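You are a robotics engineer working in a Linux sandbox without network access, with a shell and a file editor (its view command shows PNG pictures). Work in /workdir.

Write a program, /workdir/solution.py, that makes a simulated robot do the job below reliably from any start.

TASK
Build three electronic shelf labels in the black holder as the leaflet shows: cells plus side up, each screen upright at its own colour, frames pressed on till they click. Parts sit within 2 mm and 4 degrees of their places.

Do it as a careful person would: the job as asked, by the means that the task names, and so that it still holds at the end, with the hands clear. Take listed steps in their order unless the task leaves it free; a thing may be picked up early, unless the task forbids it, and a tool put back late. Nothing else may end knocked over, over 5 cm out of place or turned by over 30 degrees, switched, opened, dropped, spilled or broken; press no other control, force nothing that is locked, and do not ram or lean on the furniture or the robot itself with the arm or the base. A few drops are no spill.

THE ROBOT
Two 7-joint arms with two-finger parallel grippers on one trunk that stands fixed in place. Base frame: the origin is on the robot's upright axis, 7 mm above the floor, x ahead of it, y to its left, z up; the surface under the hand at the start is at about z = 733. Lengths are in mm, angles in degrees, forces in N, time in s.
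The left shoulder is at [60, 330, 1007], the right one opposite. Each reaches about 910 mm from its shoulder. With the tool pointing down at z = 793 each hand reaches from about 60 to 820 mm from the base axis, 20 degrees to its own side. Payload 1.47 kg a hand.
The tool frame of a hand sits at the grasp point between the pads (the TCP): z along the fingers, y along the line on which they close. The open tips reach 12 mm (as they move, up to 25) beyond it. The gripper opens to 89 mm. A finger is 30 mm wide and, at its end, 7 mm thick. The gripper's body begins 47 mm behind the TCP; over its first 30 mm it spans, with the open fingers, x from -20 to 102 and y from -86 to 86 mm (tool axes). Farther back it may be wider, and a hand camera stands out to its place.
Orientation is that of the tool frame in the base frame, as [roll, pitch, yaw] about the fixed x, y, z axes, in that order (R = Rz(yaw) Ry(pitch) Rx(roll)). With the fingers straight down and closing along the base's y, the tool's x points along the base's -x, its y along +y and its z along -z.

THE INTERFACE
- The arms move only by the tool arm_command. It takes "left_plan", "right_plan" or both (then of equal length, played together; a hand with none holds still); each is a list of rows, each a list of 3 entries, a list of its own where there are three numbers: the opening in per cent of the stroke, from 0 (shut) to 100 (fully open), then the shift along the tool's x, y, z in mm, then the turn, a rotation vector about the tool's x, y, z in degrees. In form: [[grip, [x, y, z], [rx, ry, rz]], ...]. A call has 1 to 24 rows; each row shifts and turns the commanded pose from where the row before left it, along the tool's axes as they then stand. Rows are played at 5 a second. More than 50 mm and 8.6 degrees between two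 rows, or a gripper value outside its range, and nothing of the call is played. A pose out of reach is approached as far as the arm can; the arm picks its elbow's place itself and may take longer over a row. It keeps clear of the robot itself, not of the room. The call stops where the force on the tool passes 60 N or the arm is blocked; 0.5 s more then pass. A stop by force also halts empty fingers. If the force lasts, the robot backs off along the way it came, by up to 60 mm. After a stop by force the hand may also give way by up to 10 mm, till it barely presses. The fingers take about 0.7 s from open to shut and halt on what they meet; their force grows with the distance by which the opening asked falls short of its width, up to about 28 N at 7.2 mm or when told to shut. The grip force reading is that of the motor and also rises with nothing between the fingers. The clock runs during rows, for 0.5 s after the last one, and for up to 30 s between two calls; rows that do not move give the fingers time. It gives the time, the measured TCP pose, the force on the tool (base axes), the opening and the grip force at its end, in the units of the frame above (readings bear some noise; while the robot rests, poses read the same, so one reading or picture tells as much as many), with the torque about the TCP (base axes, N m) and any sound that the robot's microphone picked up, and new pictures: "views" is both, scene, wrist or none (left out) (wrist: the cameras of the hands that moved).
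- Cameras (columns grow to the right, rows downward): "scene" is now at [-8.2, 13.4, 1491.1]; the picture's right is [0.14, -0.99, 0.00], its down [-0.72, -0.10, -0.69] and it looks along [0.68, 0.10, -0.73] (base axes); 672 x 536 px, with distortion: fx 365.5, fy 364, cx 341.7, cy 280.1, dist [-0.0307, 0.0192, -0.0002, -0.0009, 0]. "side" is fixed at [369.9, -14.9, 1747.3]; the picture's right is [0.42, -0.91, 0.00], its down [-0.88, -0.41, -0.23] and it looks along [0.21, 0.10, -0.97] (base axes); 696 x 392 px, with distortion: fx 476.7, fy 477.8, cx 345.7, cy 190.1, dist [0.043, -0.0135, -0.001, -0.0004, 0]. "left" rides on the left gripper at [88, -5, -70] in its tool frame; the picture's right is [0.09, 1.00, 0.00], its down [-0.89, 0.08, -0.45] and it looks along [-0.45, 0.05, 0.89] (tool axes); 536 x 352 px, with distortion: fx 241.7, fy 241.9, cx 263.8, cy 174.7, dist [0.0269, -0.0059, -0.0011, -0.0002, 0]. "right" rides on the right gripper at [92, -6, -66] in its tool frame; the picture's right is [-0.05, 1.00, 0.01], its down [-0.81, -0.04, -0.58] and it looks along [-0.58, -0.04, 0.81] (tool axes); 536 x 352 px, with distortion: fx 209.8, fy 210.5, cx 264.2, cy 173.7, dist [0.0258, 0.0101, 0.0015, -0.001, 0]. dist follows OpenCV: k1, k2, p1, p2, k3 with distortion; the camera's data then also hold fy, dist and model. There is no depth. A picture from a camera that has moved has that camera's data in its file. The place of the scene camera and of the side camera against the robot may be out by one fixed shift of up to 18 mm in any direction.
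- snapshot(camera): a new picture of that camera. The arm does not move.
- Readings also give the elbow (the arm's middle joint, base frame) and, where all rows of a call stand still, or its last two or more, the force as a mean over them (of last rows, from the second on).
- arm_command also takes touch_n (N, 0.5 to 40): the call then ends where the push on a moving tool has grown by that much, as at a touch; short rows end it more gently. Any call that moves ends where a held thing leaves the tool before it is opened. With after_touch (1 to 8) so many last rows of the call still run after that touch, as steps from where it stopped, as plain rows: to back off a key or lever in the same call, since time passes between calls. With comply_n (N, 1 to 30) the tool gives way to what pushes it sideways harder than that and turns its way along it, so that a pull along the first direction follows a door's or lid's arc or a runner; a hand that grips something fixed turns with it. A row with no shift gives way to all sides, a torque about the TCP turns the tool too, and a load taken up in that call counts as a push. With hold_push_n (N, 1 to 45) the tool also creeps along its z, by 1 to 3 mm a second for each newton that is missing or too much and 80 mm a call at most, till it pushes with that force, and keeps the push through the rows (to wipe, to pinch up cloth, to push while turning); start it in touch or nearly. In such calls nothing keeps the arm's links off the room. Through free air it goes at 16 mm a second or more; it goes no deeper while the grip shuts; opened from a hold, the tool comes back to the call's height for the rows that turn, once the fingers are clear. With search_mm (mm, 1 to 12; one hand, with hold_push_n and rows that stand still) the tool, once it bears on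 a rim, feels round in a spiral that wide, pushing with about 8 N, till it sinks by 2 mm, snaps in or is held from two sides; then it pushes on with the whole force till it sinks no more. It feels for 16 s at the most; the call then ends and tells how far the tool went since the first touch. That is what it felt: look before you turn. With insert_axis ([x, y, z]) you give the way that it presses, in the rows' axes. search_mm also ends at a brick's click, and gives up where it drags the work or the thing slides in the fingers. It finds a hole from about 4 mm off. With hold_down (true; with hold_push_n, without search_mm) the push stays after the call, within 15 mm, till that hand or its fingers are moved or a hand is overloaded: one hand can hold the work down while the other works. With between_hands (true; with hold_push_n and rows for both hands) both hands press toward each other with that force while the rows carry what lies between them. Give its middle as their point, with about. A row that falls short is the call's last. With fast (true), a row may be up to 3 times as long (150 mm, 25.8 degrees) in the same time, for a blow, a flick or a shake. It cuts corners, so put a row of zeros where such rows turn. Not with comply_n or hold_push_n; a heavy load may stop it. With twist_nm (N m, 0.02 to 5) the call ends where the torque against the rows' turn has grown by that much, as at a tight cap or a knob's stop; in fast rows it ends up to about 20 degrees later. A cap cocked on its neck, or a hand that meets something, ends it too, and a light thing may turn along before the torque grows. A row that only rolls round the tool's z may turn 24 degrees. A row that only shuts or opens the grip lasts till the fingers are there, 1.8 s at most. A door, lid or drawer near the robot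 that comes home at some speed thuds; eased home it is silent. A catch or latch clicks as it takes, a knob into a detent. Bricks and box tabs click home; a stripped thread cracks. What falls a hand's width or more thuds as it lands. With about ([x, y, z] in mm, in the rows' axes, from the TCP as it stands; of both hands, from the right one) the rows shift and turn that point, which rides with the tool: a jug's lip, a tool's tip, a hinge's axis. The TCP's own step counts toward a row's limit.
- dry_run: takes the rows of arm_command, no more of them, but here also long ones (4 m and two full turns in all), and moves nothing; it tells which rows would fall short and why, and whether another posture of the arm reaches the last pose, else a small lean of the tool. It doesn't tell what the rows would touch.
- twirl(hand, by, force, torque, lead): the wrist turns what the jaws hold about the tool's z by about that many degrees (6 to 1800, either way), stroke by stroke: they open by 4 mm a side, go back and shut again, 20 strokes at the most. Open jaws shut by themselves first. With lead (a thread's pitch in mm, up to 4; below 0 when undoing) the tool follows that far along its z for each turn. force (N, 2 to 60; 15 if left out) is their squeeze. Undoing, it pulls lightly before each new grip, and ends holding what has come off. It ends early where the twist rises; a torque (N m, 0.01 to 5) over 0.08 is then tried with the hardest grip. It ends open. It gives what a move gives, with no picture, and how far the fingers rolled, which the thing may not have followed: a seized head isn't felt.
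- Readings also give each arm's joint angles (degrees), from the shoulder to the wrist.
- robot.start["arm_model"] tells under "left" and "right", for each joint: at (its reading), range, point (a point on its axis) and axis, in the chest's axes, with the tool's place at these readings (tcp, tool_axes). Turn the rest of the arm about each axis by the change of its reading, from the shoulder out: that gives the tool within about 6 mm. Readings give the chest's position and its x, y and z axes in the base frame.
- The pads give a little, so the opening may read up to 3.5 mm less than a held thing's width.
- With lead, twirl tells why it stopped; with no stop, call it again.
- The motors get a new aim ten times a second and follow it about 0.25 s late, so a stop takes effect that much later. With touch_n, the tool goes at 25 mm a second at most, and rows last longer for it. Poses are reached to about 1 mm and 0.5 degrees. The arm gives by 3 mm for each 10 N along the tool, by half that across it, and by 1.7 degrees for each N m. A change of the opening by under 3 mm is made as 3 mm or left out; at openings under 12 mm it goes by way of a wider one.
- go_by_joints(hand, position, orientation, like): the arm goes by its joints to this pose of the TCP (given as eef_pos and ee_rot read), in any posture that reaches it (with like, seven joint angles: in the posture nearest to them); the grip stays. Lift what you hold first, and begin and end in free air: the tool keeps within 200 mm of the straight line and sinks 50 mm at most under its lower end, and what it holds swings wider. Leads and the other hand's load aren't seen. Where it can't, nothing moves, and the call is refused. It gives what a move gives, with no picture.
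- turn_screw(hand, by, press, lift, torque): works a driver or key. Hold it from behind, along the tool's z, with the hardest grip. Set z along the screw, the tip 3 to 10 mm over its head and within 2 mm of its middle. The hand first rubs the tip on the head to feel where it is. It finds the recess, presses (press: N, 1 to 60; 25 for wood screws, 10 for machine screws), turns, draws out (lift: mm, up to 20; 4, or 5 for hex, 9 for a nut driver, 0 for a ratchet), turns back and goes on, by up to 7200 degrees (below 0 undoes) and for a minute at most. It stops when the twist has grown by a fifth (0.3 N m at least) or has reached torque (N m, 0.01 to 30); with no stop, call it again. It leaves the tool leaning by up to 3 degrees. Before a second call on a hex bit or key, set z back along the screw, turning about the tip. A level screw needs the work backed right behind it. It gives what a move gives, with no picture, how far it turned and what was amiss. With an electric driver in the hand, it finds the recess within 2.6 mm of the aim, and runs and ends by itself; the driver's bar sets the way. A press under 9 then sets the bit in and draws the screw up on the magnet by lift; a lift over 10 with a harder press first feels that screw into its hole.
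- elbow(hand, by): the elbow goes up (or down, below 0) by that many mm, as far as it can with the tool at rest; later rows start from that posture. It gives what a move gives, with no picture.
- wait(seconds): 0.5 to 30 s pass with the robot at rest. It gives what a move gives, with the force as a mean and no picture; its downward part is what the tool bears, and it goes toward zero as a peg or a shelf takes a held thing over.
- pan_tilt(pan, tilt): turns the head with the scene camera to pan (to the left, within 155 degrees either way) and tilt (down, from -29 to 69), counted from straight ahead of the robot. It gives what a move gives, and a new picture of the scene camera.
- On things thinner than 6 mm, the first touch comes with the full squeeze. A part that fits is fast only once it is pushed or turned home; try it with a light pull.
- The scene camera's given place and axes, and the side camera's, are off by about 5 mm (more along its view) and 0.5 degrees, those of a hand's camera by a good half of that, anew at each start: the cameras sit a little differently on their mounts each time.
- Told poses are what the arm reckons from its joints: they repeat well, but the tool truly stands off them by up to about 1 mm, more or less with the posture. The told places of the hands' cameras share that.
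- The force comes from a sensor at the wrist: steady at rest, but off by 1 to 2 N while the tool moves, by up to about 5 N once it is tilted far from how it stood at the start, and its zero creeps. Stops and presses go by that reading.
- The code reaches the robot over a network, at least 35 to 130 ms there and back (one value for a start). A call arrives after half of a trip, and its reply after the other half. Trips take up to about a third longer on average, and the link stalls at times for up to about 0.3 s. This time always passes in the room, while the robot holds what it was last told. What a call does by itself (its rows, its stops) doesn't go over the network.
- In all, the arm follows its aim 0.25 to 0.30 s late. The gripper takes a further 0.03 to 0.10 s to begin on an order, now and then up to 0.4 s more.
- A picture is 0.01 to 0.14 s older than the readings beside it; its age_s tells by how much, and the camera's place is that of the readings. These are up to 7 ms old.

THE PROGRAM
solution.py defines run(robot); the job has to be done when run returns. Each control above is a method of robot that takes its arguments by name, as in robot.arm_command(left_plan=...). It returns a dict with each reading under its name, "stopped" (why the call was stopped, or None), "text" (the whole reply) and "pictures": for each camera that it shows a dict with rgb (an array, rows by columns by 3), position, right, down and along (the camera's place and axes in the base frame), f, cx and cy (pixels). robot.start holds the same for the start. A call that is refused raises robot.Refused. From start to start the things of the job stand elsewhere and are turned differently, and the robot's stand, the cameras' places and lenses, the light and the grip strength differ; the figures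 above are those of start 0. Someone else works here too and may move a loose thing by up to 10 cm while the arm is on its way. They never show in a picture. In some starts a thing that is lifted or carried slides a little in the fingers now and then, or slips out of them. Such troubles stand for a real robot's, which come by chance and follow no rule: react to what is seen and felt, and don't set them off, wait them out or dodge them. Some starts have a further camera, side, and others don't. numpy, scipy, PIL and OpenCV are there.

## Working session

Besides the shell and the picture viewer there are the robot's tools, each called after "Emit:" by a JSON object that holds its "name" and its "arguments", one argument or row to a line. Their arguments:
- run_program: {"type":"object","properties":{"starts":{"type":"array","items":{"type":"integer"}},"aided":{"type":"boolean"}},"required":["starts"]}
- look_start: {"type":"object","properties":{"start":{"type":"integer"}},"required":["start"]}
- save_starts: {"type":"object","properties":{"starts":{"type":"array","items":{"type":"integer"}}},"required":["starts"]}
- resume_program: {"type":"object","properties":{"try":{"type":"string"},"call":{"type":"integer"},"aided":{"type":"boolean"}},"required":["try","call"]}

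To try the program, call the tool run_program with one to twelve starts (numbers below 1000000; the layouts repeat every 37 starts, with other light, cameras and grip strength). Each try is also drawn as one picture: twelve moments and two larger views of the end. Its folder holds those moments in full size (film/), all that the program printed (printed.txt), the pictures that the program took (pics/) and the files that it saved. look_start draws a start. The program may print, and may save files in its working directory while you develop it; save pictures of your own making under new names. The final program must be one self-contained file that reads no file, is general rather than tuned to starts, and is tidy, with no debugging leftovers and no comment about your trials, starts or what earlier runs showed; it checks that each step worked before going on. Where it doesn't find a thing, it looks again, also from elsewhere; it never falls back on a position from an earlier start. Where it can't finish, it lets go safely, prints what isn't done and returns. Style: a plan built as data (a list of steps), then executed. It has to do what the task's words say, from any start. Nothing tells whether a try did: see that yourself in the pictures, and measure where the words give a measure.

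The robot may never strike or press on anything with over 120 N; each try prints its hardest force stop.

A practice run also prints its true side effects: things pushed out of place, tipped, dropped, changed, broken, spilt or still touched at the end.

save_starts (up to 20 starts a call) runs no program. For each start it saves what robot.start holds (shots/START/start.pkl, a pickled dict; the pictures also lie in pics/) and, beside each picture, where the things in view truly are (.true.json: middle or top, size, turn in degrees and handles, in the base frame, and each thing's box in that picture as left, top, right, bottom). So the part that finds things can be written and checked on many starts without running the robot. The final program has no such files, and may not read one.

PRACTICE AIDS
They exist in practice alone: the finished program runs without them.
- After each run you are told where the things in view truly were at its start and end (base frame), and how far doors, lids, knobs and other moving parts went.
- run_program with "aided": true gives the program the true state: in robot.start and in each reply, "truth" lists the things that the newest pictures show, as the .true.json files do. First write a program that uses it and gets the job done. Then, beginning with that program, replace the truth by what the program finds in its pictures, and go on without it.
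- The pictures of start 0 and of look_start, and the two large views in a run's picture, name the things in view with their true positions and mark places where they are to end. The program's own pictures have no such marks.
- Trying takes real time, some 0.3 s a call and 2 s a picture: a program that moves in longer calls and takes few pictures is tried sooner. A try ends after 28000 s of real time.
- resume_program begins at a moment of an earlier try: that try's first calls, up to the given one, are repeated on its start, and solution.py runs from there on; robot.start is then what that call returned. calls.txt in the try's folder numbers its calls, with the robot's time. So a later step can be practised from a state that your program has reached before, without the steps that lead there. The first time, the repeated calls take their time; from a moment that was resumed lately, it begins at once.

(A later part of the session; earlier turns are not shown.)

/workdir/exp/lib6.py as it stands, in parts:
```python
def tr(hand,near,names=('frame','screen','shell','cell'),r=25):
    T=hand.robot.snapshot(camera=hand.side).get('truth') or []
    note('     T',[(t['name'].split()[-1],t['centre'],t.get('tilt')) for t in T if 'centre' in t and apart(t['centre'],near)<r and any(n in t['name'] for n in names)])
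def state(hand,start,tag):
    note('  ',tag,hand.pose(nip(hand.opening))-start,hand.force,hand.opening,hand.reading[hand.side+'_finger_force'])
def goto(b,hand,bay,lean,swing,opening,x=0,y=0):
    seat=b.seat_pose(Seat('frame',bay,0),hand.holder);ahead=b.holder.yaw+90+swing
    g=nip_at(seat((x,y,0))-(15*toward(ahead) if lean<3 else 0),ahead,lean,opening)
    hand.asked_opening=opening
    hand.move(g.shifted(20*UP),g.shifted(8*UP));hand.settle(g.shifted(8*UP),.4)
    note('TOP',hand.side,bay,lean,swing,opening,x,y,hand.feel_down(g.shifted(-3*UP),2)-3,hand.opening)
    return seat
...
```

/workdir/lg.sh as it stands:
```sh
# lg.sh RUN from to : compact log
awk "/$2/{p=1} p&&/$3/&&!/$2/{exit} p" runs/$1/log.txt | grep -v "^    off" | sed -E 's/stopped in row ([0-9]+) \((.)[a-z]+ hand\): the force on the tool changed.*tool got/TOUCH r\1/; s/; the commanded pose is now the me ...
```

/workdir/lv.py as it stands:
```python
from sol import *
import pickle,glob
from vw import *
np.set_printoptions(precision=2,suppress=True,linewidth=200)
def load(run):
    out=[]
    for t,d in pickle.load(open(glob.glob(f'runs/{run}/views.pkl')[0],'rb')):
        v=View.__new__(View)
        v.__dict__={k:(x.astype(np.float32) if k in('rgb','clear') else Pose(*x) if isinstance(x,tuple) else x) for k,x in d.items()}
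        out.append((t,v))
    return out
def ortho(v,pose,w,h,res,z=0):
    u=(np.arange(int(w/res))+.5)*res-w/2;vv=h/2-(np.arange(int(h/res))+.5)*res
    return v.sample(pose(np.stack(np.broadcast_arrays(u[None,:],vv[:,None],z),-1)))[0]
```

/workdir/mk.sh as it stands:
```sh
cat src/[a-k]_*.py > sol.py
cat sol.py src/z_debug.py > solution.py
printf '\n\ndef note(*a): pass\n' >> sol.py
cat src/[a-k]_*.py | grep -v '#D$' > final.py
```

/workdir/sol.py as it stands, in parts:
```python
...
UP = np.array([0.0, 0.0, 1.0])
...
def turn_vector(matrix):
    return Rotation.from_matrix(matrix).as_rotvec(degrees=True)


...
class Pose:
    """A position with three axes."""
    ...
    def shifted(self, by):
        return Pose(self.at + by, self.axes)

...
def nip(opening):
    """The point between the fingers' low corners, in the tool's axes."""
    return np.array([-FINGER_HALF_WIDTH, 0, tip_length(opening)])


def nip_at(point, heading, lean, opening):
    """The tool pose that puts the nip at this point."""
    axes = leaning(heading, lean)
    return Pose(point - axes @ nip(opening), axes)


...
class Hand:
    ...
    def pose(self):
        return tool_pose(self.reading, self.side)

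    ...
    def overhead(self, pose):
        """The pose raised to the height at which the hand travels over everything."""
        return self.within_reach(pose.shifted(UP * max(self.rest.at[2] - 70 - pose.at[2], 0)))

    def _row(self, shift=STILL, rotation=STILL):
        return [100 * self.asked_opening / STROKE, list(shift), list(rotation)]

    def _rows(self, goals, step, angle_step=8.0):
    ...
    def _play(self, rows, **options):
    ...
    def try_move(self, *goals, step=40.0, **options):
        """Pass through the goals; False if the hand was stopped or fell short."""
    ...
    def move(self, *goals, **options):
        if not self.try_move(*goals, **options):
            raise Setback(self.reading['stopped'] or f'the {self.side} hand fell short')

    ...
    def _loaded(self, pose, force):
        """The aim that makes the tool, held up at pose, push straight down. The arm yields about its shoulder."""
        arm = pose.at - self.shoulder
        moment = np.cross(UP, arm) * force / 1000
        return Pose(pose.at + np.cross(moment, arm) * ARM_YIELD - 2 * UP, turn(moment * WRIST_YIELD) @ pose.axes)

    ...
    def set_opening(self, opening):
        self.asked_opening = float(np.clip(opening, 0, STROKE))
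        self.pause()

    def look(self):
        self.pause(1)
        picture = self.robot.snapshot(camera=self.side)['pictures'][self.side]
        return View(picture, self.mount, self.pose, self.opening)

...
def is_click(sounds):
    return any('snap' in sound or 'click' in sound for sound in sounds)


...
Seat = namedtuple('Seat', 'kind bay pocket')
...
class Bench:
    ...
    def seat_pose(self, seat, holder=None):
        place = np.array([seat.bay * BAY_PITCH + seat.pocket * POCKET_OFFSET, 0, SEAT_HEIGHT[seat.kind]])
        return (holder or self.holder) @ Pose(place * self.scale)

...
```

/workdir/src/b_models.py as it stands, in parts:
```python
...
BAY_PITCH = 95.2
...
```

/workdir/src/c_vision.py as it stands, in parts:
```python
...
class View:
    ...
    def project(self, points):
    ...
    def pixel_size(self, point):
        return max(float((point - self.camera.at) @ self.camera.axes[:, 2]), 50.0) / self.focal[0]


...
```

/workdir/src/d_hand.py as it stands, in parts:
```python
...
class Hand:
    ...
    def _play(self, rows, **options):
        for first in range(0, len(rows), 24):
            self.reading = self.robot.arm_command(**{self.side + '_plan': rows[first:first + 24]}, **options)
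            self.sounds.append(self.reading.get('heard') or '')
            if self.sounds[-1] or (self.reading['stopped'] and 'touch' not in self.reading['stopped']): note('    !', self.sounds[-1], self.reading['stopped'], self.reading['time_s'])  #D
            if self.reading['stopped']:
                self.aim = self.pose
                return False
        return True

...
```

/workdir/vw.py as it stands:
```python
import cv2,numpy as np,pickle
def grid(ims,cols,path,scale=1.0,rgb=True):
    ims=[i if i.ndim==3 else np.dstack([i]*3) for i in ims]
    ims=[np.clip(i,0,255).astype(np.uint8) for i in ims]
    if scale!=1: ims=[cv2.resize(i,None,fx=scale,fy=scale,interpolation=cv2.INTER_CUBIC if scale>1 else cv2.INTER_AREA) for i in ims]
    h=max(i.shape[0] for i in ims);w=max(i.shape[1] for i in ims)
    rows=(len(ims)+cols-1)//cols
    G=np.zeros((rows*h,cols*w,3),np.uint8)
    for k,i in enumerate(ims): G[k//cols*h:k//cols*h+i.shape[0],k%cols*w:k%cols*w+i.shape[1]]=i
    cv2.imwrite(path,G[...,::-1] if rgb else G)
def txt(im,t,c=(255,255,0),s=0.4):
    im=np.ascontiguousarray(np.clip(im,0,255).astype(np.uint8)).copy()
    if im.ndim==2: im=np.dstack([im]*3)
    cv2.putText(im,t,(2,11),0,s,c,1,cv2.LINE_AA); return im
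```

```bash
cd /workdir && for s in 2 3 6 7 8 13 14; do echo == $s; grep -E "SEATED|^    !" runs/028_start$s/log.txt | grep -vE "snap None" | awk '/SEATED (shell|cell|screen|frame)/{l=$0;next} /NOT SEATED/{print l;next} {print}' | cut -c1-170; done
```

```text
== 2
    !  stopped in row 17 (left hand): the force on the tool changed by as much as was asked; the commanded pose now lies on the row's line, as far along as the tool got 5
    !  stopped in row 17 (right hand): the force on the tool changed by as much as was asked; the commanded pose now lies on the row's line, as far along as the tool got 
    !  stopped in row 11 (left hand): the force on the tool changed by as much as was asked; the commanded pose now lies on the row's line, as far along as the tool got 1
    !  stopped in row 7 (left hand): the force on the tool changed by as much as was asked; the commanded pose now lies on the row's line, as far along as the tool got 19
    !  stopped in row 7 (left hand): the force on the tool changed by as much as was asked; the commanded pose now lies on the row's line, as far along as the tool got 23
  SEATED cell 0.97 [0.4  0.41 1.95] [-0.57  0.6  -0.  ]
== 3
    !  stopped in row 19 (left hand): the force on the tool changed by as much as was asked; the commanded pose now lies on the row's line, as far along as the tool got 5
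    !  stopped in row 17 (right hand): the force on the tool changed by as much as was asked; the commanded pose now lies on the row's line, as far along as the tool got 
    !  stopped in row 11 (left hand): the force on the tool changed by as much as was asked; the commanded pose now lies on the row's line, as far along as the tool got 1
    !  stopped in row 10 (right hand): the force on the tool changed by as much as was asked; the commanded pose now lies on the row's line, as far along as the tool got 
    !  stopped in row 11 (right hand): the force on the tool changed by as much as was asked; the commanded pose now lies on the row's line, as far along as the tool got 
    !  stopped in row 11 (left hand): the force on the tool changed by as much as was asked; the commanded pose now lies on the row's line, as far along as the tool got 5
    !  stopped in row 11 (right hand): the force on the tool changed by as much as was asked; the commanded pose now lies on the row's line, as far along as the tool got 
    !  stopped in row 10 (right hand): the force on the tool changed by as much as was asked; the commanded pose now lies on the row's line, as far along as the tool got 
    !  stopped in row 11 (left hand): the force on the tool changed by as much as was asked; the commanded pose now lies on the row's line, as far along as the tool got 6
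    !  stopped in row 11 (right hand): the force on the tool changed by as much as was asked; the commanded pose now lies on the row's line, as far along as the tool got 
    !  stopped in row 10 (right hand): the force on the tool changed by as much as was asked; the commanded pose now lies on the row's line, as far along as the tool got 
== 6
    !  stopped in row 18 (left hand): the force on the tool changed by as much as was asked; the commanded pose now lies on the row's line, as far along as the tool got 5
    !  stopped in row 18 (right hand): the force on the tool changed by as much as was asked; the commanded pose now lies on the row's line, as far along as the tool got 
    !  stopped in row 11 (right hand): the force on the tool changed by as much as was asked; the commanded pose now lies on the row's line, as far along as the tool got 
    !  stopped in row 11 (right hand): the force on the tool changed by as much as was asked; the commanded pose now lies on the row's line, as far along as the tool got 
    !  stopped in row 11 (right hand): the force on the tool changed by as much as was asked; the commanded pose now lies on the row's line, as far along as the tool got 
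    !  stopped in row 11 (right hand): the force on the tool changed by as much as was asked; the commanded pose now lies on the row's line, as far along as the tool got 
    !  stopped in row 10 (right hand): the force on the tool changed by as much as was asked; the commanded pose now lies on the row's line, as far along as the tool got 
    !  stopped in row 9 (right hand): the force on the tool changed by as much as was asked; the commanded pose now lies on the row's line, as far along as the tool got 5
  SEATED screen 0.86 [0.6  0.95 2.34] [-1.88  2.95 -0.38]
    !  stopped in row 11 (right hand): the force on the tool changed by as much as was asked; the commanded pose now lies on the row's line, as far along as the tool got 
    !  stopped in row 5 (right hand): the force on the tool changed by as much as was asked; the commanded pose now lies on the row's line, as far along as the tool got 6
  SEATED frame 0.84 [-1.61 -1.48  2.84] [ 3.57 -1.25  0.26]
    !  stopped in row 11 (right hand): the force on the tool changed by as much as was asked; the commanded pose now lies on the row's line, as far along as the tool got 
    !  stopped in row 6 (right hand): the force on the tool changed by as much as was asked; the commanded pose now lies on the row's line, as far along as the tool got 7
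    !  stopped in row 5 (right hand): the force on the tool changed by as much as was asked; the commanded pose now lies on the row's line, as far along as the tool got 7
    !  stopped in row 6 (right hand): the force on the tool changed by as much as was asked; the commanded pose now lies on the row's line, as far along as the tool got 7
    !  stopped in row 5 (right hand): the force on the tool changed by as much as was asked; the commanded pose now lies on the row's line, as far along as the tool got 7
    !  stopped in row 4 (right hand): the force on the tool changed by as much as was asked; the commanded pose now lies on the row's line, as far along as the tool got 7
== 7
    !  stopped in row 17 (left hand): the force on the tool changed by as much as was asked; the commanded pose now lies on the row's line, as far along as the tool got 5
    !  stopped in row 17 (right hand): the force on the tool changed by as much as was asked; the commanded pose now lies on the row's line, as far along as the tool got 
    !  stopped in row 11 (left hand): the force on the tool changed by as much as was asked; the commanded pose now lies on the row's line, as far along as the tool got 1
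    !  stopped in row 11 (left hand): the force on the tool changed by as much as was asked; the commanded pose now lies on the row's line, as far along as the tool got 1
    !  stopped in row 11 (right hand): the force on the tool changed by as much as was asked; the commanded pose now lies on the row's line, as far along as the tool got 
    !  stopped in row 11 (left hand): the force on the tool changed by as much as was asked; the commanded pose now lies on the row's line, as far along as the tool got 4
    !  stopped in row 11 (left hand): the force on the tool changed by as much as was asked; the commanded pose now lies on the row's line, as far along as the tool got 5
  SEATED screen 0.85 [0.75 1.54 2.03] [-0.86  0.32 -0.15]
    !  stopped in row 11 (right hand): the force on the tool changed by as much as was asked; the commanded pose now lies on the row's line, as far along as the tool got 
    !  stopped in row 8 (left hand): the force on the tool changed by as much as was asked; the commanded pose now lies on the row's line, as far along as the tool got 58
    !  stopped in row 11 (left hand): the force on the tool changed by as much as was asked; the commanded pose now lies on the row's line, as far along as the tool got 6
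    !  stopped in row 10 (right hand): the force on the tool changed by as much as was asked; the commanded pose now lies on the row's line, as far along as the tool got 
    !  stopped in row 6 (left hand): the force on the tool changed by as much as was asked; the commanded pose now lies on the row's line, as far along as the tool got 69
    !  stopped in row 6 (left hand): the force on the tool changed by as much as was asked; the commanded pose now lies on the row's line, as far along as the tool got 69
    !  stopped in row 8 (left hand): the force on the tool changed by as much as was asked; the commanded pose now lies on the row's line, as far along as the tool got 70
    !  stopped in row 8 (left hand): the force on the tool changed by as much as was asked; the commanded pose now lies on the row's line, as far along as the tool got 71
    !  stopped in row 6 (left hand): the force on the tool changed by as much as was asked; the commanded pose now lies on the row's line, as far along as the tool got 71
    !  stopped in row 7 (left hand): the force on the tool changed by as much as was asked; the commanded pose now lies on the row's line, as far along as the tool got 73
    !  stopped in row 2 (left hand): the force on the tool changed by as much as was asked; the commanded pose now lies on the row's line, as far along as the tool got 73
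    !  stopped in row 8 (left hand): the force on the tool changed by as much as was asked; the commanded pose now lies on the row's line, as far along as the tool got 75
    !  stopped in row 7 (right hand): the force on the tool changed by as much as was asked; the commanded pose now lies on the row's line, as far along as the tool got 8
    !  stopped in row 7 (right hand): the force on the tool changed by as much as was asked; the commanded pose now lies on the row's line, as far along as the tool got 8
    !  stopped in row 7 (right hand): the force on the tool changed by as much as was asked; the commanded pose now lies on the row's line, as far along as the tool got 8
    !  stopped in row 8 (right hand): the force on the tool changed by as much as was asked; the commanded pose now lies on the row's line, as far along as the tool got 8
== 8
    !  stopped in row 18 (left hand): the force on the tool changed by as much as was asked; the commanded pose now lies on the row's line, as far along as the tool got 5
    !  stopped in row 17 (right hand): the force on the tool changed by as much as was asked; the commanded pose now lies on the row's line, as far along as the tool got 
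    !  stopped in row 11 (left hand): the force on the tool changed by as much as was asked; the commanded pose now lies on the row's line, as far along as the tool got 1
    !  stopped in row 4 (right hand): the force on the tool changed by as much as was asked; the commanded pose now lies on the row's line, as far along as the tool got 1
    !  stopped in row 8 (right hand): the force on the tool changed by as much as was asked; the commanded pose now lies on the row's line, as far along as the tool got 2
    !  stopped in row 10 (left hand): the force on the tool changed by as much as was asked; the commanded pose now lies on the row's line, as far along as the tool got 4
    !  stopped in row 11 (right hand): the force on the tool changed by as much as was asked; the commanded pose now lies on the row's line, as far along as the tool got 
  SEATED screen 0.81 [-0.28  0.51  1.94] [-1.39 -0.15  0.22]
    !  stopped in row 11 (right hand): the force on the tool changed by as much as was asked; the commanded pose now lies on the row's line, as far along as the tool got 
    !  stopped in row 10 (left hand): the force on the tool changed by as much as was asked; the commanded pose now lies on the row's line, as far along as the tool got 5
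    !  stopped in row 11 (right hand): the force on the tool changed by as much as was asked; the commanded pose now lies on the row's line, as far along as the tool got 
    !  stopped in row 10 (right hand): the force on the tool changed by as much as was asked; the commanded pose now lies on the row's line, as far along as the tool got 
    !  stopped in row 7 (right hand): the force on the tool changed by as much as was asked; the commanded pose now lies on the row's line, as far along as the tool got 7
    !  stopped in row 9 (right hand): the force on the tool changed by as much as was asked; the commanded pose now lies on the row's line, as far along as the tool got 7
== 13
    !  stopped in row 16 (left hand): the force on the tool changed by as much as was asked; the commanded pose now lies on the row's line, as far along as the tool got 5
    !  stopped in row 21 (right hand): the force on the tool changed by as much as was asked; the commanded pose now lies on the row's line, as far along as the tool got 
    !  stopped in row 11 (left hand): the force on the tool changed by as much as was asked; the commanded pose now lies on the row's line, as far along as the tool got 1
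    !  stopped in row 11 (left hand): the force on the tool changed by as much as was asked; the commanded pose now lies on the row's line, as far along as the tool got 1
    !  stopped in row 11 (right hand): the force on the tool changed by as much as was asked; the commanded pose now lies on the row's line, as far along as the tool got 
    !  stopped in row 9 (left hand): the force on the tool changed by as much as was asked; the commanded pose now lies on the row's line, as far along as the tool got 47
    !  stopped in row 11 (right hand): the force on the tool changed by as much as was asked; the commanded pose now lies on the row's line, as far along as the tool got 
    !  stopped in row 10 (left hand): the force on the tool changed by as much as was asked; the commanded pose now lies on the row's line, as far along as the tool got 5
    !  stopped in row 9 (left hand): the force on the tool changed by as much as was asked; the commanded pose now lies on the row's line, as far along as the tool got 61
    !  stopped in row 11 (left hand): the force on the tool changed by as much as was asked; the commanded pose now lies on the row's line, as far along as the tool got 6
    !  stopped in row 11 (left hand): the force on the tool changed by as much as was asked; the commanded pose now lies on the row's line, as far along as the tool got 6
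    !  stopped in row 10 (left hand): the force on the tool changed by as much as was asked; the commanded pose now lies on the row's line, as far along as the tool got 7
    !  stopped in row 9 (right hand): the force on the tool changed by as much as was asked; the commanded pose now lies on the row's line, as far along as the tool got 7
    !  stopped in row 8 (right hand): the force on the tool changed by as much as was asked; the commanded pose now lies on the row's line, as far along as the tool got 8
== 14
    !  stopped in row 17 (right hand): the force on the tool changed by as much as was asked; the commanded pose now lies on the row's line, as far along as the tool got 
    !  stopped in row 11 (right hand): the force on the tool changed by as much as was asked; the commanded pose now lies on the row's line, as far along as the tool got 
    !  stopped in row 8 (right hand): the force on the tool changed by as much as was asked; the commanded pose now lies on the row's line, as far along as the tool got 1
    !  stopped in row 8 (right hand): the force on the tool changed by as much as was asked; the commanded pose now lies on the row's line, as far along as the tool got 1
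  SEATED cell 0.96 [ 0.34 -0.47  0.01] [ 6.96  1.31 -0.  ]
    !  stopped in row 11 (right hand): the force on the tool changed by as much as was asked; the commanded pose now lies on the row's line, as far along as the tool got 
    !  stopped in row 11 (right hand): the force on the tool changed by as much as was asked; the commanded pose now lies on the row's line, as far along as the tool got 
    !  stopped in row 11 (right hand): the force on the tool changed by as much as was asked; the commanded pose now lies on the row's line, as far along as the tool got 
    !  stopped in row 11 (right hand): the force on the tool changed by as much as was asked; the commanded pose now lies on the row's line, as far along as the tool got 
    !  stopped in row 10 (right hand): the force on the tool changed by as much as was asked; the commanded pose now lies on the row's line, as far along as the tool got 
    !  stopped in row 11 (right hand): the force on the tool changed by as much as was asked; the commanded pose now lies on the row's line, as far along as the tool got 
    !  stopped in row 6 (right hand): the force on the tool changed by as much as was asked; the commanded pose now lies on the row's line, as far along as the tool got 6
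    !  stopped in row 7 (right hand): the force on the tool changed by as much as was asked; the commanded pose now lies on the row's line, as far along as the tool got 6
    !  stopped in row 7 (right hand): the force on the tool changed by as much as was asked; the commanded pose now lies on the row's line, as far along as the tool got 6
```

```bash
cd /workdir && sed -i "s/'touch' not in self.reading\['stopped'\]/'was asked' not in self.reading['stopped']/" src/d_hand.py && sed -i 's/| grep -v "^    off"/| grep -vE "^    off|^    !  stopped.*was asked"/' lg.sh && sh lg.sh 028_start6 "fit a cell in label 2" "fit a cell in label 3" 120 | grep -E "SEATED|over|in hand"; sh lg.sh 028_start6 "fit a screen in label 2" "fit a screen in label 3" 120;  sh lg.sh 028_start6 "fit a frame in label 2" "fit a frame in label 3" 120; echo; sh lg.sh 028_start7 "fit a screen in label 2" "fit a screen in label 3" 120; sh lg.sh 028_start7 "fit a frame in label 2" "fit a frame in label 3" 120; sh lg.sh 028_start9 "fit a shell in label 3" "Not done" 120 | head -14
```

```text
 in hand 0.98 [0.27 -0.22 0.25] 0.98 [0.27 -0.1 0.47] [-0.12 -0.08 0. ]
 over [-0.01 0.14 -0.14] [-0.3 -0.5 -0.3]
 SEATED cell 0.96 [0.48 -0.16 0.6 ] [-0.25 -0.22 0. ]
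 in hand 0.98 [0.42 0.02 0.44] 0.98 [0.42 0.39 1.1 ] [0.09 0. 0. ]
 over [0.13 0.27 0.16] [-0.1 -0.5 -0.5]
 SEATED cell 0.96 [0.29 0.77 0.79] [-1.88 -1.39 0. ]
fit a screen in label 2 506.90
 dry row 4, 5 (row 4: the arm is stretched; short by 81.0 mm and 0.0 degrees; another posture of the arm reaches the las
 leg right cost 5.69 lean 0.00 twist 137.17 [673.41 -42.76 763.15] [729.36 -160.65 765.66]
 [view 84] pick 516.40
 confirm 0.99 [1.08 -0.33 -1.3 ] h 11.00
 [view 85] pick 519.70
 confirm 0.89 [-0.28 -0.26 0.2 ] h 11.20
 grip -0.05 27.50 [-0.1 -0.4 -0.1]
 [view 86] pick 524.10
 [view 87] place 532.20
 in hand 0.96 [0. -0.26 0.01] 0.96 [0. -0.13 0.14] [0.22 0.13 0.27]
 holder 0.80 [-0.12 -0.37 -0.18]
 shell 0.46 [0.25 0.39 0.25] 0.04
 [view 88] set_down 538.20
 down [0.43 -0.16 1.8 ] [-0.1 -0.6 0.3]
 [view 89] inspect 544.20
 [view 90] inspect 546.30
 SEATED screen 0.93 [-0.16 0.88 1.1 ] [-1.1 -1.84 0.88]
fit a frame in label 2 631.30
 leg right cost 0.08 lean 20.00 twist 11.95 [519.14 -388.85 752.12] [729.36 -160.65 768.29]
 [view 105] pick 634.80
 confirm 0.92 [-0.78 0.42 -1.56] h -0.29
 [view 106] pick 638.70
 confirm 0.96 [0.07 0.34 -0.06] h -0.35
 grip -0.35 28.00 [-0.2 -0.8 -0.3]
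 [view 107] pick 643.50
 [view 108] place 649.50
 in hand 0.84 [-0.87 -2.42 0.12] 0.90 [-0.09 -0.56 -3.57] [3.56 0.06 0.07]
 holder 0.80 [-0.12 -0.41 -0.27]
 shell 0.63 [0.1 0.79 0.12] 0.07
 [view 109] set_down 654.00
 down [0.45 0.64 7.05] [-0.1 -0.8 0.1]
 [view 110] inspect 658.90
 [view 111] inspect 661.10
 SEATED frame 0.84 [-1.61 -1.48 2.84] [3.57 -1.25 0.26]
 NOT SEATED

fit a screen in label 2 485.40
 leg left cost 0.18 lean 20.00 twist 35.62 [593.7 6.08 766.31] [712.14 73.63 769.05]
 [view 84] pick 490.60
 confirm 0.96 [-1. -0.37 2.22] h 13.00
 [view 85] pick 493.40
 confirm 0.99 [-0.01 -0.36 -0.44] h 12.57
 grip -0.01 27.70 [-0.5 0.5 -0.3]
 [view 86] pick 498.10
 [view 87] place 502.00
 in hand 0.99 [0.48 -0.51 0.01] 0.99 [0.5 -0.37 0.29] [0.46 -0.18 0.25]
 holder 0.85 [0.13 -0.14 -0.39]
 shell 0.60 [0.43 0.59 0.03] 0.06
 [view 88] set_down 511.20
 down [0.48 0.15 2.28] [-0.3 0.4 0.9]
 [view 89] inspect 517.10
 [view 90] inspect 519.10
 SEATED screen 0.85 [0.75 1.54 2.03] [-0.86 0.32 -0.15]
 NOT SEATED
fit a frame in label 2 598.20
 leg left cost 0.09 lean 20.00 twist 12.92 [572.28 -95.34 757.23] [712.14 73.63 771.46]
 [view 105] pick 603.40
 confirm 0.99 [-1.56 -0.69 -1.85] h -0.13
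 [view 106] pick 607.00
 confirm 0.95 [0.02 0.07 0.39] h 0.26
 grip -0.19 27.70 [-0.5 0.8 0.5]
 [view 107] pick 611.20
 [view 108] place 616.70
 in hand 0.64 [-0.78 -0.12 0.52] 0.43 [-1.01 -2.34 2.02] [3.85 0.51 -0.03]
 holder 0.83 [0.26 0.24 0.42]
 shell 0.59 [0.31 0.47 -0.15] -0.10
 [view 109] set_down 621.10
 down [0.33 -0.41 1.04] [-0.6 0.6 0.5]
 bear 9 [-0.1 -0.1 -0.2] [-0.9 0.9 11.7] 68.40
 bear 16 [0. -0.1 -0.3] [-1.5 1.1 18.8] 68.40
 bear 22 [0.1 -0.3 -1.1] [-1.1 1.2 23.5] 68.40
 bear 28 [0. -0.2 -2.2] [-0.3 1. 28.5] 68.40
 eased [-0.4 0.3 -2. ] [-0.6 0.4 0.9] 68.40
 [view 110] inspect 631.60
 [view 111] inspect 635.00
 SEATED frame 0.89 [0.41 0.61 0.45] [-0.02 -0.37 0.25]
fit a shell in label 3 195.30
 leg right cost 2.00 lean 10.00 twist -1.83 [414.34 -250.15 768.74] [583.54 -373.18 765.85]
 [view 33] pick 199.20
 confirm 0.51 [3.17 2.63 -10.76] h 0.34
>> fit a shell in label 3: the part is not where it was seen
fit a shell in label 3 202.30
 leg right cost 1.92 lean 10.00 twist -2.07 [416.52 -246.42 759.39] [583.54 -373.18 765.85]
 [view 34] pick 206.20
 confirm 0.64 [-0.1 -0.28 -0.77] h 0.99
>> fit a shell in label 3: the part is not where it was seen
fit a shell in label 3 209.30
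 leg right cost 1.91 lean 10.00 twist -2.61 [416.59 -246.39 759.63] [583.54 -373.18 765.85]
 [view 35] pick 213.20
 confirm 0.62 [0.01 -0.17 -1.67] h 0.33
```

```bash
cd /workdir && sh lg.sh 028_start7 "press frame 2" "press frame 3" 120; for s in 3 6 7 8 13 14; do echo == $s; grep -E "^fit a (screen|frame)|down|SEATED (screen|frame)|snap|top gap|  press |^press" runs/028_start$s/log.txt | awk '/^fit a screen/{p=1} p' | sed -E 's/\[ +/[/g; s/ +/ /g' | awk '/^fit|^press/{printf "\n%s %s %s:",$1,$3,$6;next} /down/{printf " down %s",$4;next} /SEATED/{printf " S %s %s %s %s %s %s",$3,$4,$5,$6,$7,$8;next} /snap/{printf " SNAP";next} /top gap/{printf " gap %s",$3;next} {printf " F%s",$2}'; echo; done
```

```text
press frame 2 home 725.30
 top left 54.68 20.00
 top gap 0.93
 press 24 [0.2 4.9 1.2] [-1. 3.5 0.8] 54.30
>> press frame 2 home: TOUCH r2
press frame 2 home 745.00
 top left 54.68 20.00
 top gap -3.67
 press 24 [0.4 -0.6 2.5] [-0.5 0.5 0. ] 55.60
 top gap -2.07
 press 32 [-0.1 0.1 2.2] [-0.9 0.8 0.3] 54.90
 top gap -2.67
 press 40 [0.8 -0.3 1.5] [-0.6 0.7 0.4] 54.30
 top gap -2.47
 press 47 [-0.1 -0.3 2.5] [-0.6 0.6 0.4] 54.90
 top gap -2.27
 press 53 [0.3 0.2 2.5] [-0.8 0.5 0.4] 54.30
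 NOT CLICKED
== 3

fit screen 1: down 472.80 down -2.62] down 508.60 down 1.67] S 0.85 [-0.3 1.06 0.49] [-2.04 -1.88
fit screen 2: down 542.60 down 1.63] S 0.85 [-0.54 0.85 1.62] [-0.59 0.34
fit screen 3:
fit screen 3: down 602.00 down 1.92] S 0.93 [-0.11 0.26 0.97] [5.62 -0.98
fit frame 1: down 638.90 down 1.38] SNAP S 0.89 [0.43 0.9 -0.1 ] [0.01
fit frame 2: down 682.60 down 1.25] SNAP S 0.88 [-0. 0.05 -0.24] [-0.76 -0.22
fit frame 3: down 717.20 down 1.37] SNAP S 0.98 [-0.39 0.32 -0.76] [-0.04 -0.19
press 1 :
press 2 :
press 3 :
== 6

fit screen 1: down 490.30 down 1.75] S 0.77 [-0.03 0.7 0.37] [0.2 0.36
fit screen 2: down 538.20 down 1.8 S 0.93 [-0.16 0.88 1.1 ] [-1.1
fit screen 3: down 575.70 down 1.87] S 0.86 [0.6 0.95 2.34] [-1.88 2.95
fit frame 1: down 612.70 down 0.91] SNAP S 0.88 [-0.37 0.55 0.04] [-0.64 -0.08
fit frame 2: down 654.00 down 7.05] S 0.84 [-1.61 -1.48 2.84] [3.57 -1.25
fit frame 3: down 691.80 down 0.89] SNAP S 0.97 [0.48 0.79 -0.29] [-0.27 0.42
press 1 :
press 2 : gap 2.85 gap 2.75 gap 2.75 gap 2.75 gap 3.15
press 3 :
== 7

fit screen 1: down 472.50 down 1.66] S 0.83 [0.64 1.57 1.29] [-1.91 2.62
fit screen 2: down 511.20 down 2.28] S 0.85 [0.75 1.54 2.03] [-0.86 0.32
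fit screen 3: down 544.90 down 1.84] S 0.78 [0.06 0.97 1.06] [-1.06 -0.05
fit frame 1: down 585.40 down 4.57] S 0.82 [0.18 0.36 1.55] [-1.5 0.93
fit frame 2: down 621.10 down 1.04] S 0.89 [0.41 0.61 0.45] [-0.02 -0.37
fit frame 3: down 663.00 down 2.26] S 0.91 [-0.52 -0.13 0.66] [-1.06 1.39
press 1 : gap 1.83 F24 gap 1.63 F32 gap 1.43 F40 gap 1.63 F47 gap 1.63 F53
press 2 : gap 0.93 F24
press 2 : gap -3.67 F24 gap -2.07 F32 gap -2.67 F40 gap -2.47 F47 gap -2.27 F53
press 3 : gap 0.96 F24 gap 0.76 F32 gap 0.96 F40 gap 0.96 SNAP F47
== 8

fit screen 1: down 478.70 down 1.82] S 0.76 [-0.14 0.94 0.31] [-0.4 -3.42
fit screen 2: down 518.90 down 1.82] S 0.81 [-0.28 0.51 1.94] [-1.39 -0.15
fit screen 3: down 553.60 down 1.27] S 0.85 [-0.07 0.5 1.23] [-0.54 0.14
fit frame 1: down 592.40 down 0.72] SNAP S 0.79 [-0.3 0.56 -1.08] [0.31 0.02
fit frame 2: down 636.40 down 0.99] S 0.85 [0.58 0.41 0.92] [-0.26 0.14
fit frame 3: down 678.00 down 1.62] SNAP S 0.94 [-0.52 0.53 -0.26] [-0.01 0.03
press 1 :
press 2 : gap 0.74 F24 gap 0.84 SNAP F32
press 3 :
== 13

fit screen 1: down 468.90 down 1.57] S 0.77 [0.93 1.13 0.41] [-2.1 4.82
fit screen 2: down 500.10 down 0.25] down 540.20 down 1.91] S 0.79 [-0.41 -0.14 0.5 ] [-4.34
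fit screen 3:
fit screen 3: down 614.60 down 1.8 down 647.90 down 1.96] S 0.80 [-0.5 0.34 -0.74] [-1.48 -0.49
fit frame 1: down 692.10 down 0.44] SNAP S 0.83 [-0.55 0.72 -1.35] [0.44 -0.16
fit frame 2: down 732.80 down 0.36] SNAP S 0.85 [0.16 0.07 -0.73] [-0.37 0.08
fit frame 3: down 773.60 down 3.3 S 0.99 [-0.47 -0.18 0.67] [-0.6 0.41
press 1 :
press 2 :
press 3 : gap 0.97 SNAP F24
== 14

fit screen 1: down 402.40 down 1.03] S 0.92 [-0.25 0.08 0.61] [2.37 1.24
fit screen 2: down 437.30 down 0.57] S 0.83 [0.5 0.6 1.15] [-3.14 2.54
fit screen 3: down 470.80 down 0.49] S 0.92 [-0.18 -0.44 -0.45] [2.63 -0.28
fit frame 1: down 507.10 down 0.58] S 0.77 [-0.38 0.48 0.54] [0.14 -0.3
fit frame 2: down 544.50 down 1.05] S 0.79 [0.58 0.22 0.8 ] [0.05
fit frame 3: down 599.20 down 0.87] S 0.88 [-0.4 0.67 0.64] [-0.22 0.1
press 1 : gap 0.65 SNAP F24
press 2 : gap 0.45 SNAP F24
press 3 : gap 0.55 SNAP F24
```

```bash
cd /workdir && cat > show.py <<'E'
"show.py RUN i j k ... : crops around the seat"
from lv import *
import sys
V=load(sys.argv[1]);ims=[]
for i in map(int,sys.argv[2:]):
    t,v=V[i];c=v.ctx;H=Pose(*c['holder']);k=c['scale'];s=c['seat']
    p=H((s[1]*BAY_PITCH*k,0,14));u,w=v.project(p);r=55/v.pixel_size(p)
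    z=440/(2*r);M=np.array([[z,0,220-z*u],[0,z,160-z*w]])
    ims.append(txt(cv2.warpAffine(v.rgb,M,(440,300),flags=cv2.INTER_CUBIC),f'{i} {t} {s}'))
grid(ims,3,'v/a.png')
E
python show.py 028_start7 80 81 82 83 87 88 89 90 97
```

```text
(no output)
```

View /workdir/v/a.png

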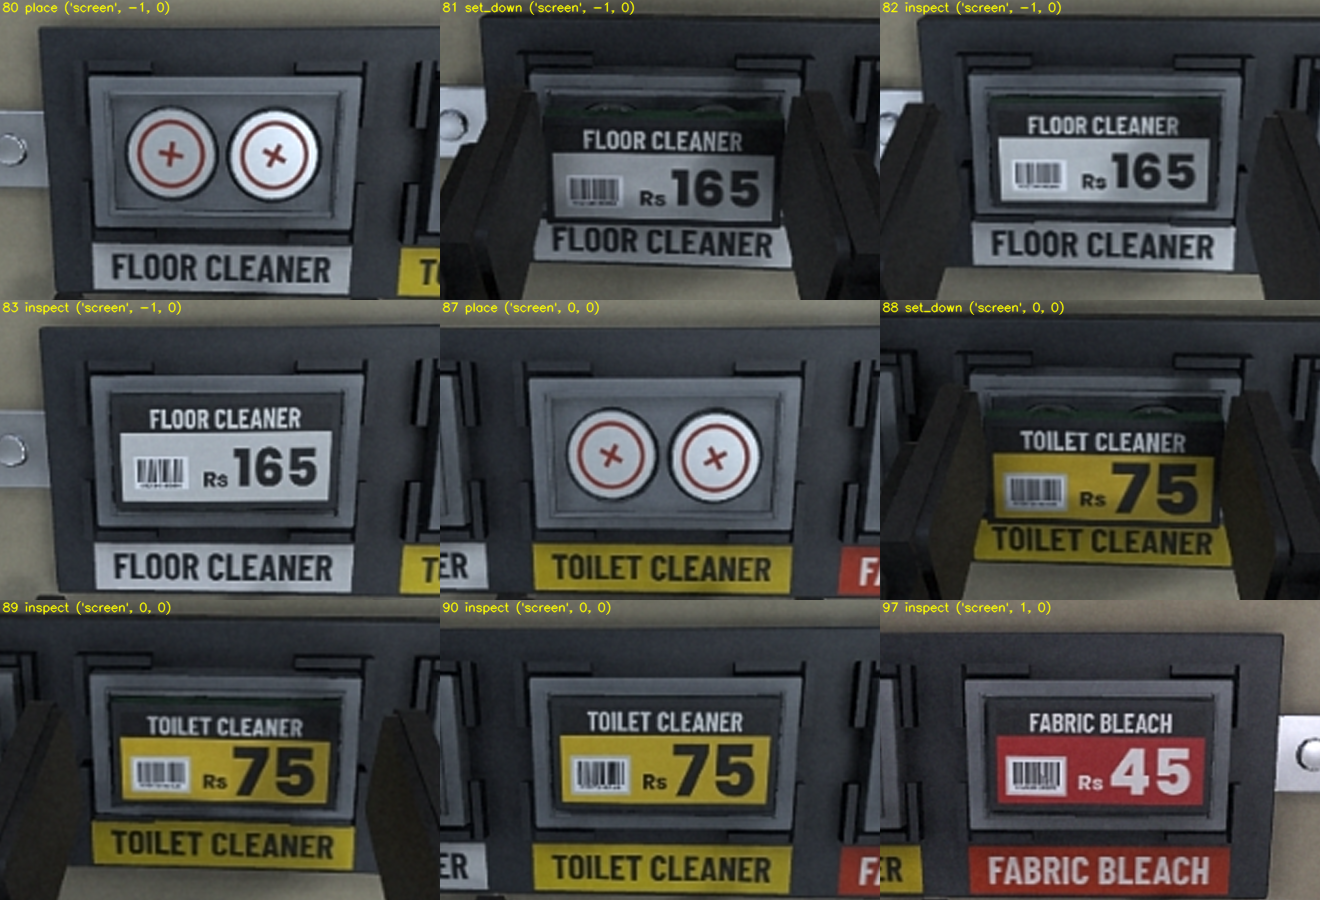

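```bash
cd /workdir && grep -n "^press frame" runs/028_start7/log.txt; awk '$0 ~ /67[0-9]\.[0-9]/' runs/028_start7/calls.txt | cut -c1-100 | head; cat > exp/x30.py <<'E'
exec(open('/workdir/exp/lib6.py').read()) if 0 else None
E
cat exp/lib6.py > exp/x30.py; cat >> exp/x30.py <<'E'
def staged(hand,F,seat,look=True):
    start=hand.pose;n0=start(nip(hand.opening));h0=len(hand.sounds)
    for f in F:
        goal=hand._loaded(start,f)
        ok=hand._play(hand._rows([goal],3)+[hand._row()]*3)
        if ok: hand.aim=goal
        state(hand,n0,'arc %d %s M%s'%(f,turn_vector(hand.pose.axes@start.axes.T).round(1),hand.reading[hand.side+'_moment']))
        if look and f in look: hand.look(); tr(hand,seat.at,('frame','screen','shell'))
        if not ok or is_click(hand.sounds[h0:]): break
    if ok: hand.try_move(start,step=5)
    hand.try_move(start.shifted(2*UP))
    hand.set_opening(hand.opening+25)
    hand.try_move(start.shifted(15*UP))
def experiment(b):
    hand=b.hands[0]
    for bay in(-1,0):
        seat=Seat('frame',bay,0);self=b
        hand.move(hand.overhead(nip_at(b.seat_pose(seat).at,b.holder.yaw+90,20,50)))
        s=goto(b,hand,bay,20,0,59*b.scale)
        hand.look();tr(hand,s.at,('frame','screen','shell'))
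        staged(hand,(8,16,24,32,40,47,53),s,(24,47))
E
python mkexp.py 028_start7 exp/x30.py
```

```text
332:press frame 1 home 681.30
352:press frame 2 home 725.30
363:press frame 2 home 745.00
377:press frame 3 home 794.90
550 671.1 s arm_command
551 672.3 s arm_command
552 673.0 s arm_command
553 673.1 s snapshot
554 674.2 s arm_command
555 675.0 s arm_command
556 675.1 s snapshot
```

```bash
cd /workdir && sed -n 557,560p runs/028_start7/calls.txt
```

```text
557 680.1 s arm_command
558 681.3 s go_by_joints
559 685.1 s arm_command
560 686.5 s arm_command
```

Emit:
{"name": "resume_program", "arguments": {
  "try": "028_start7",
  "call": 557,
  "aided": true
}}

```text
start 7: the program ran to its end; ended at 734 s after 41 calls; force stops 0; side effects: none; picture: runs/029_start7/film.png
truly, at the start (base frame, mm): label back shell middle [428.0, 263.0, 753.0], turned -90.0 degrees; coin cell middle [561.0, 284.0, 765.0], turned -79.0 degrees; coin cell middle [716.0, -205.0, 765.0], turned -67.0 degrees; white price screen middle [527.0, 186.0, 766.0], turned -77.0 degrees; label back shell middle [448.0, 172.0, 753.0], turned -56.0 degrees; coin cell middle [613.0, 306.0, 765.0], turned 123.0 degrees; coin cell middle [771.0, -183.0, 765.0], turned 101.0 degrees; yellow price screen middle [593.0, 8.0, 766.0], turned -85.0 degrees; label back shell middle [478.0, 57.0, 753.0], turned -64.0 degrees; coin cell middle [666.0, 327.0, 765.0], turned -79.0 degrees; coin cell middle [826.0, -160.0, 765.0], turned -75.0 degrees; red price screen middle [566.0, 97.0, 766.0], turned -80.0 degrees; label front frame middle [573.0, -96.0, 752.0], turned 63.0 degrees; label front frame middle [517.0, -234.0, 752.0], turned 161.0 degrees; label front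 frame middle [611.0, -208.0, 752.0], turned -114.0 degrees; screen board middle [563.0, 100.0, 756.0], turned -70.0 degrees
truly, at the end (base frame, mm): label back shell middle [726.0, -13.0, 761.0], turned -81.0 degrees; coin cell middle [711.0, 87.0, 762.0], turned -108.0 degrees; coin cell middle [728.0, -26.0, 762.0], turned -36.0 degrees; white price screen middle [696.0, 154.0, 769.0], turned -75.0 degrees; label back shell middle [700.0, 161.0, 761.0], turned -81.0 degrees; coin cell middle [698.0, 174.0, 763.0], turned 89.0 degrees; coin cell middle [723.0, 1.0, 763.0], turned 125.0 degrees; yellow price screen middle [713.0, 74.0, 767.0], turned -81.0 degrees; label back shell middle [713.0, 74.0, 761.0], turned -81.0 degrees; coin cell middle [701.0, 148.0, 763.0], turned -108.0 degrees; coin cell middle [714.0, 60.0, 762.0], turned -54.0 degrees; red price screen middle [726.0, -13.0, 768.0], turned -81.0 degrees; label front frame middle [713.0, 74.0, 769.0], turned 98.0 degrees; label front frame middle [697.0, 153.0, 770.0], turned -75.0 degrees; label front frame middle [725.0, -12.0, 769.0], turned -81.0 degrees; screen board middle [563.0, 100.0, 756.0], turned -70.0 degrees
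```

```bash
cd /workdir && sh lg.sh 029_start7 TOP zzz 200; python - <<'E'
import re
s=open('show.py').read()
open('show.py','w').write(s.replace("k=c['scale']","k=c.get('scale',1)"))
E
python show.py 029_start7 0 1 2 3 4 5
```

```text
TOP left -1 20 0 54.68 0 0 1.83 54.30
 [view 0] experiment 690.70
 T [('screen', [698.0, 163.0, 769.0], 1), ('shell', [700.0, 161.0, 761.0], 0), ('frame', [700.0, 161.0, 770.0], 1)]
 arc 8 [-0.1 -0.3 -0.1] M[-0.03, 0.03, -0.03] [-0.1 0.04 -0.7 ] [-0.3 1.1 10.3] 55.10 1.60
 arc 16 [0.2 0.2 0.4] M[0.1, 0.14, -0.02] [-0.09 0.45 -1.07] [-1.8 2. 18.5] 52.50 4.60
 arc 24 [0.3 0.3 0.3] M[0.04, 0.16, -0.03] [0.05 0.13 -1.44] [-2.1 2.4 25.6] 53.30 6.70
 [view 1] staged 697.70
 T [('screen', [698.0, 161.0, 768.0], 1), ('shell', [700.0, 161.0, 761.0], 0), ('frame', [700.0, 160.0, 769.0], 1)]
 arc 32 [0.2 0.5 0.3] M[0.12, 0.22, -0.09] [-0.51 2.6 -3.29] [-2. 4.5 30.9] 60.10 10.20
 arc 40 [0.6 0.6 0.4] M[0.15, 0.31, -0.1] [-0.61 2.88 -3.13] [-2. 5.5 38.2] 56.70 13.50
 ! stopped in row 6 (left hand): the arm was blocked (hand on something outside) 704.60
 arc 47 [0.4 1.1 0.4] M[-0.13, -0.01, -0.04] [-0.14 3.16 -0.62] [0.3 1.4 1.6] 61.60 0.10
 ! stopped in row 1 (left hand): the held thing left the tool 706.00
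 [view 2] staged 706.00
 T [('screen', [699.0, 160.0, 769.0], 7), ('shell', [699.0, 160.0, 761.0], 0), ('frame', [700.0, 157.0, 772.0], 7)]
TOP left 0 20 0 54.68 0 0 0.93 54.30
 [view 3] experiment 718.00
 T [('screen', [714.0, 73.0, 768.0], 0), ('shell', [713.0, 74.0, 761.0], 0), ('frame', [713.0, 74.0, 769.0], 0)]
 arc 8 [0. -0.2 -0.3] M[-0.06, 0.02, -0.03] [0.74 -0.56 -0.49] [-0.5 0.9 10.6] 55.10 2.00
 arc 16 [-0.3 0.2 -0.4] M[-0.1, -0.01, -0.05] [0.46 -0.23 -0.93] [1.7 0.5 16.7] 58.50 3.00
 arc 24 [-0.2 0.1 -0.3] M[0.02, 0.18, -0.01] [0.73 -0.47 -1.09] [-1.3 1.5 25.7] 54.90 7.10
 [view 4] staged 725.00
 T [('screen', [714.0, 73.0, 768.0], 0), ('shell', [713.0, 74.0, 761.0], 0), ('frame', [714.0, 73.0, 769.0], 0)]
 arc 32 [-0.5 0.1 -0.5] M[-0.24, 0.15, 0.0] [-0.24 -2.82 -2.53] [0.3 -0.7 30.4] 60.10 10.40
 ! stopped in row 6 (left hand): the arm was blocked (hand on something outside) 730.30
 arc 40 [-0.8 0.3 -0.2] M[-0.14, -0.08, -0.03] [1.8 -6.93 -2.82] [-1.6 0.7 3.2] 52.00 0.00
 ! stopped in row 1 (left hand): the held thing left the tool 731.70Traceback (most recent call last):
  File "/workdir/show.py", line 6, in <module>
    t,v=V[i];c=v.ctx;H=Pose(*c['holder']);k=c.get('scale',1);s=c['seat']
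        ~^^^
IndexError: list index out of range
```

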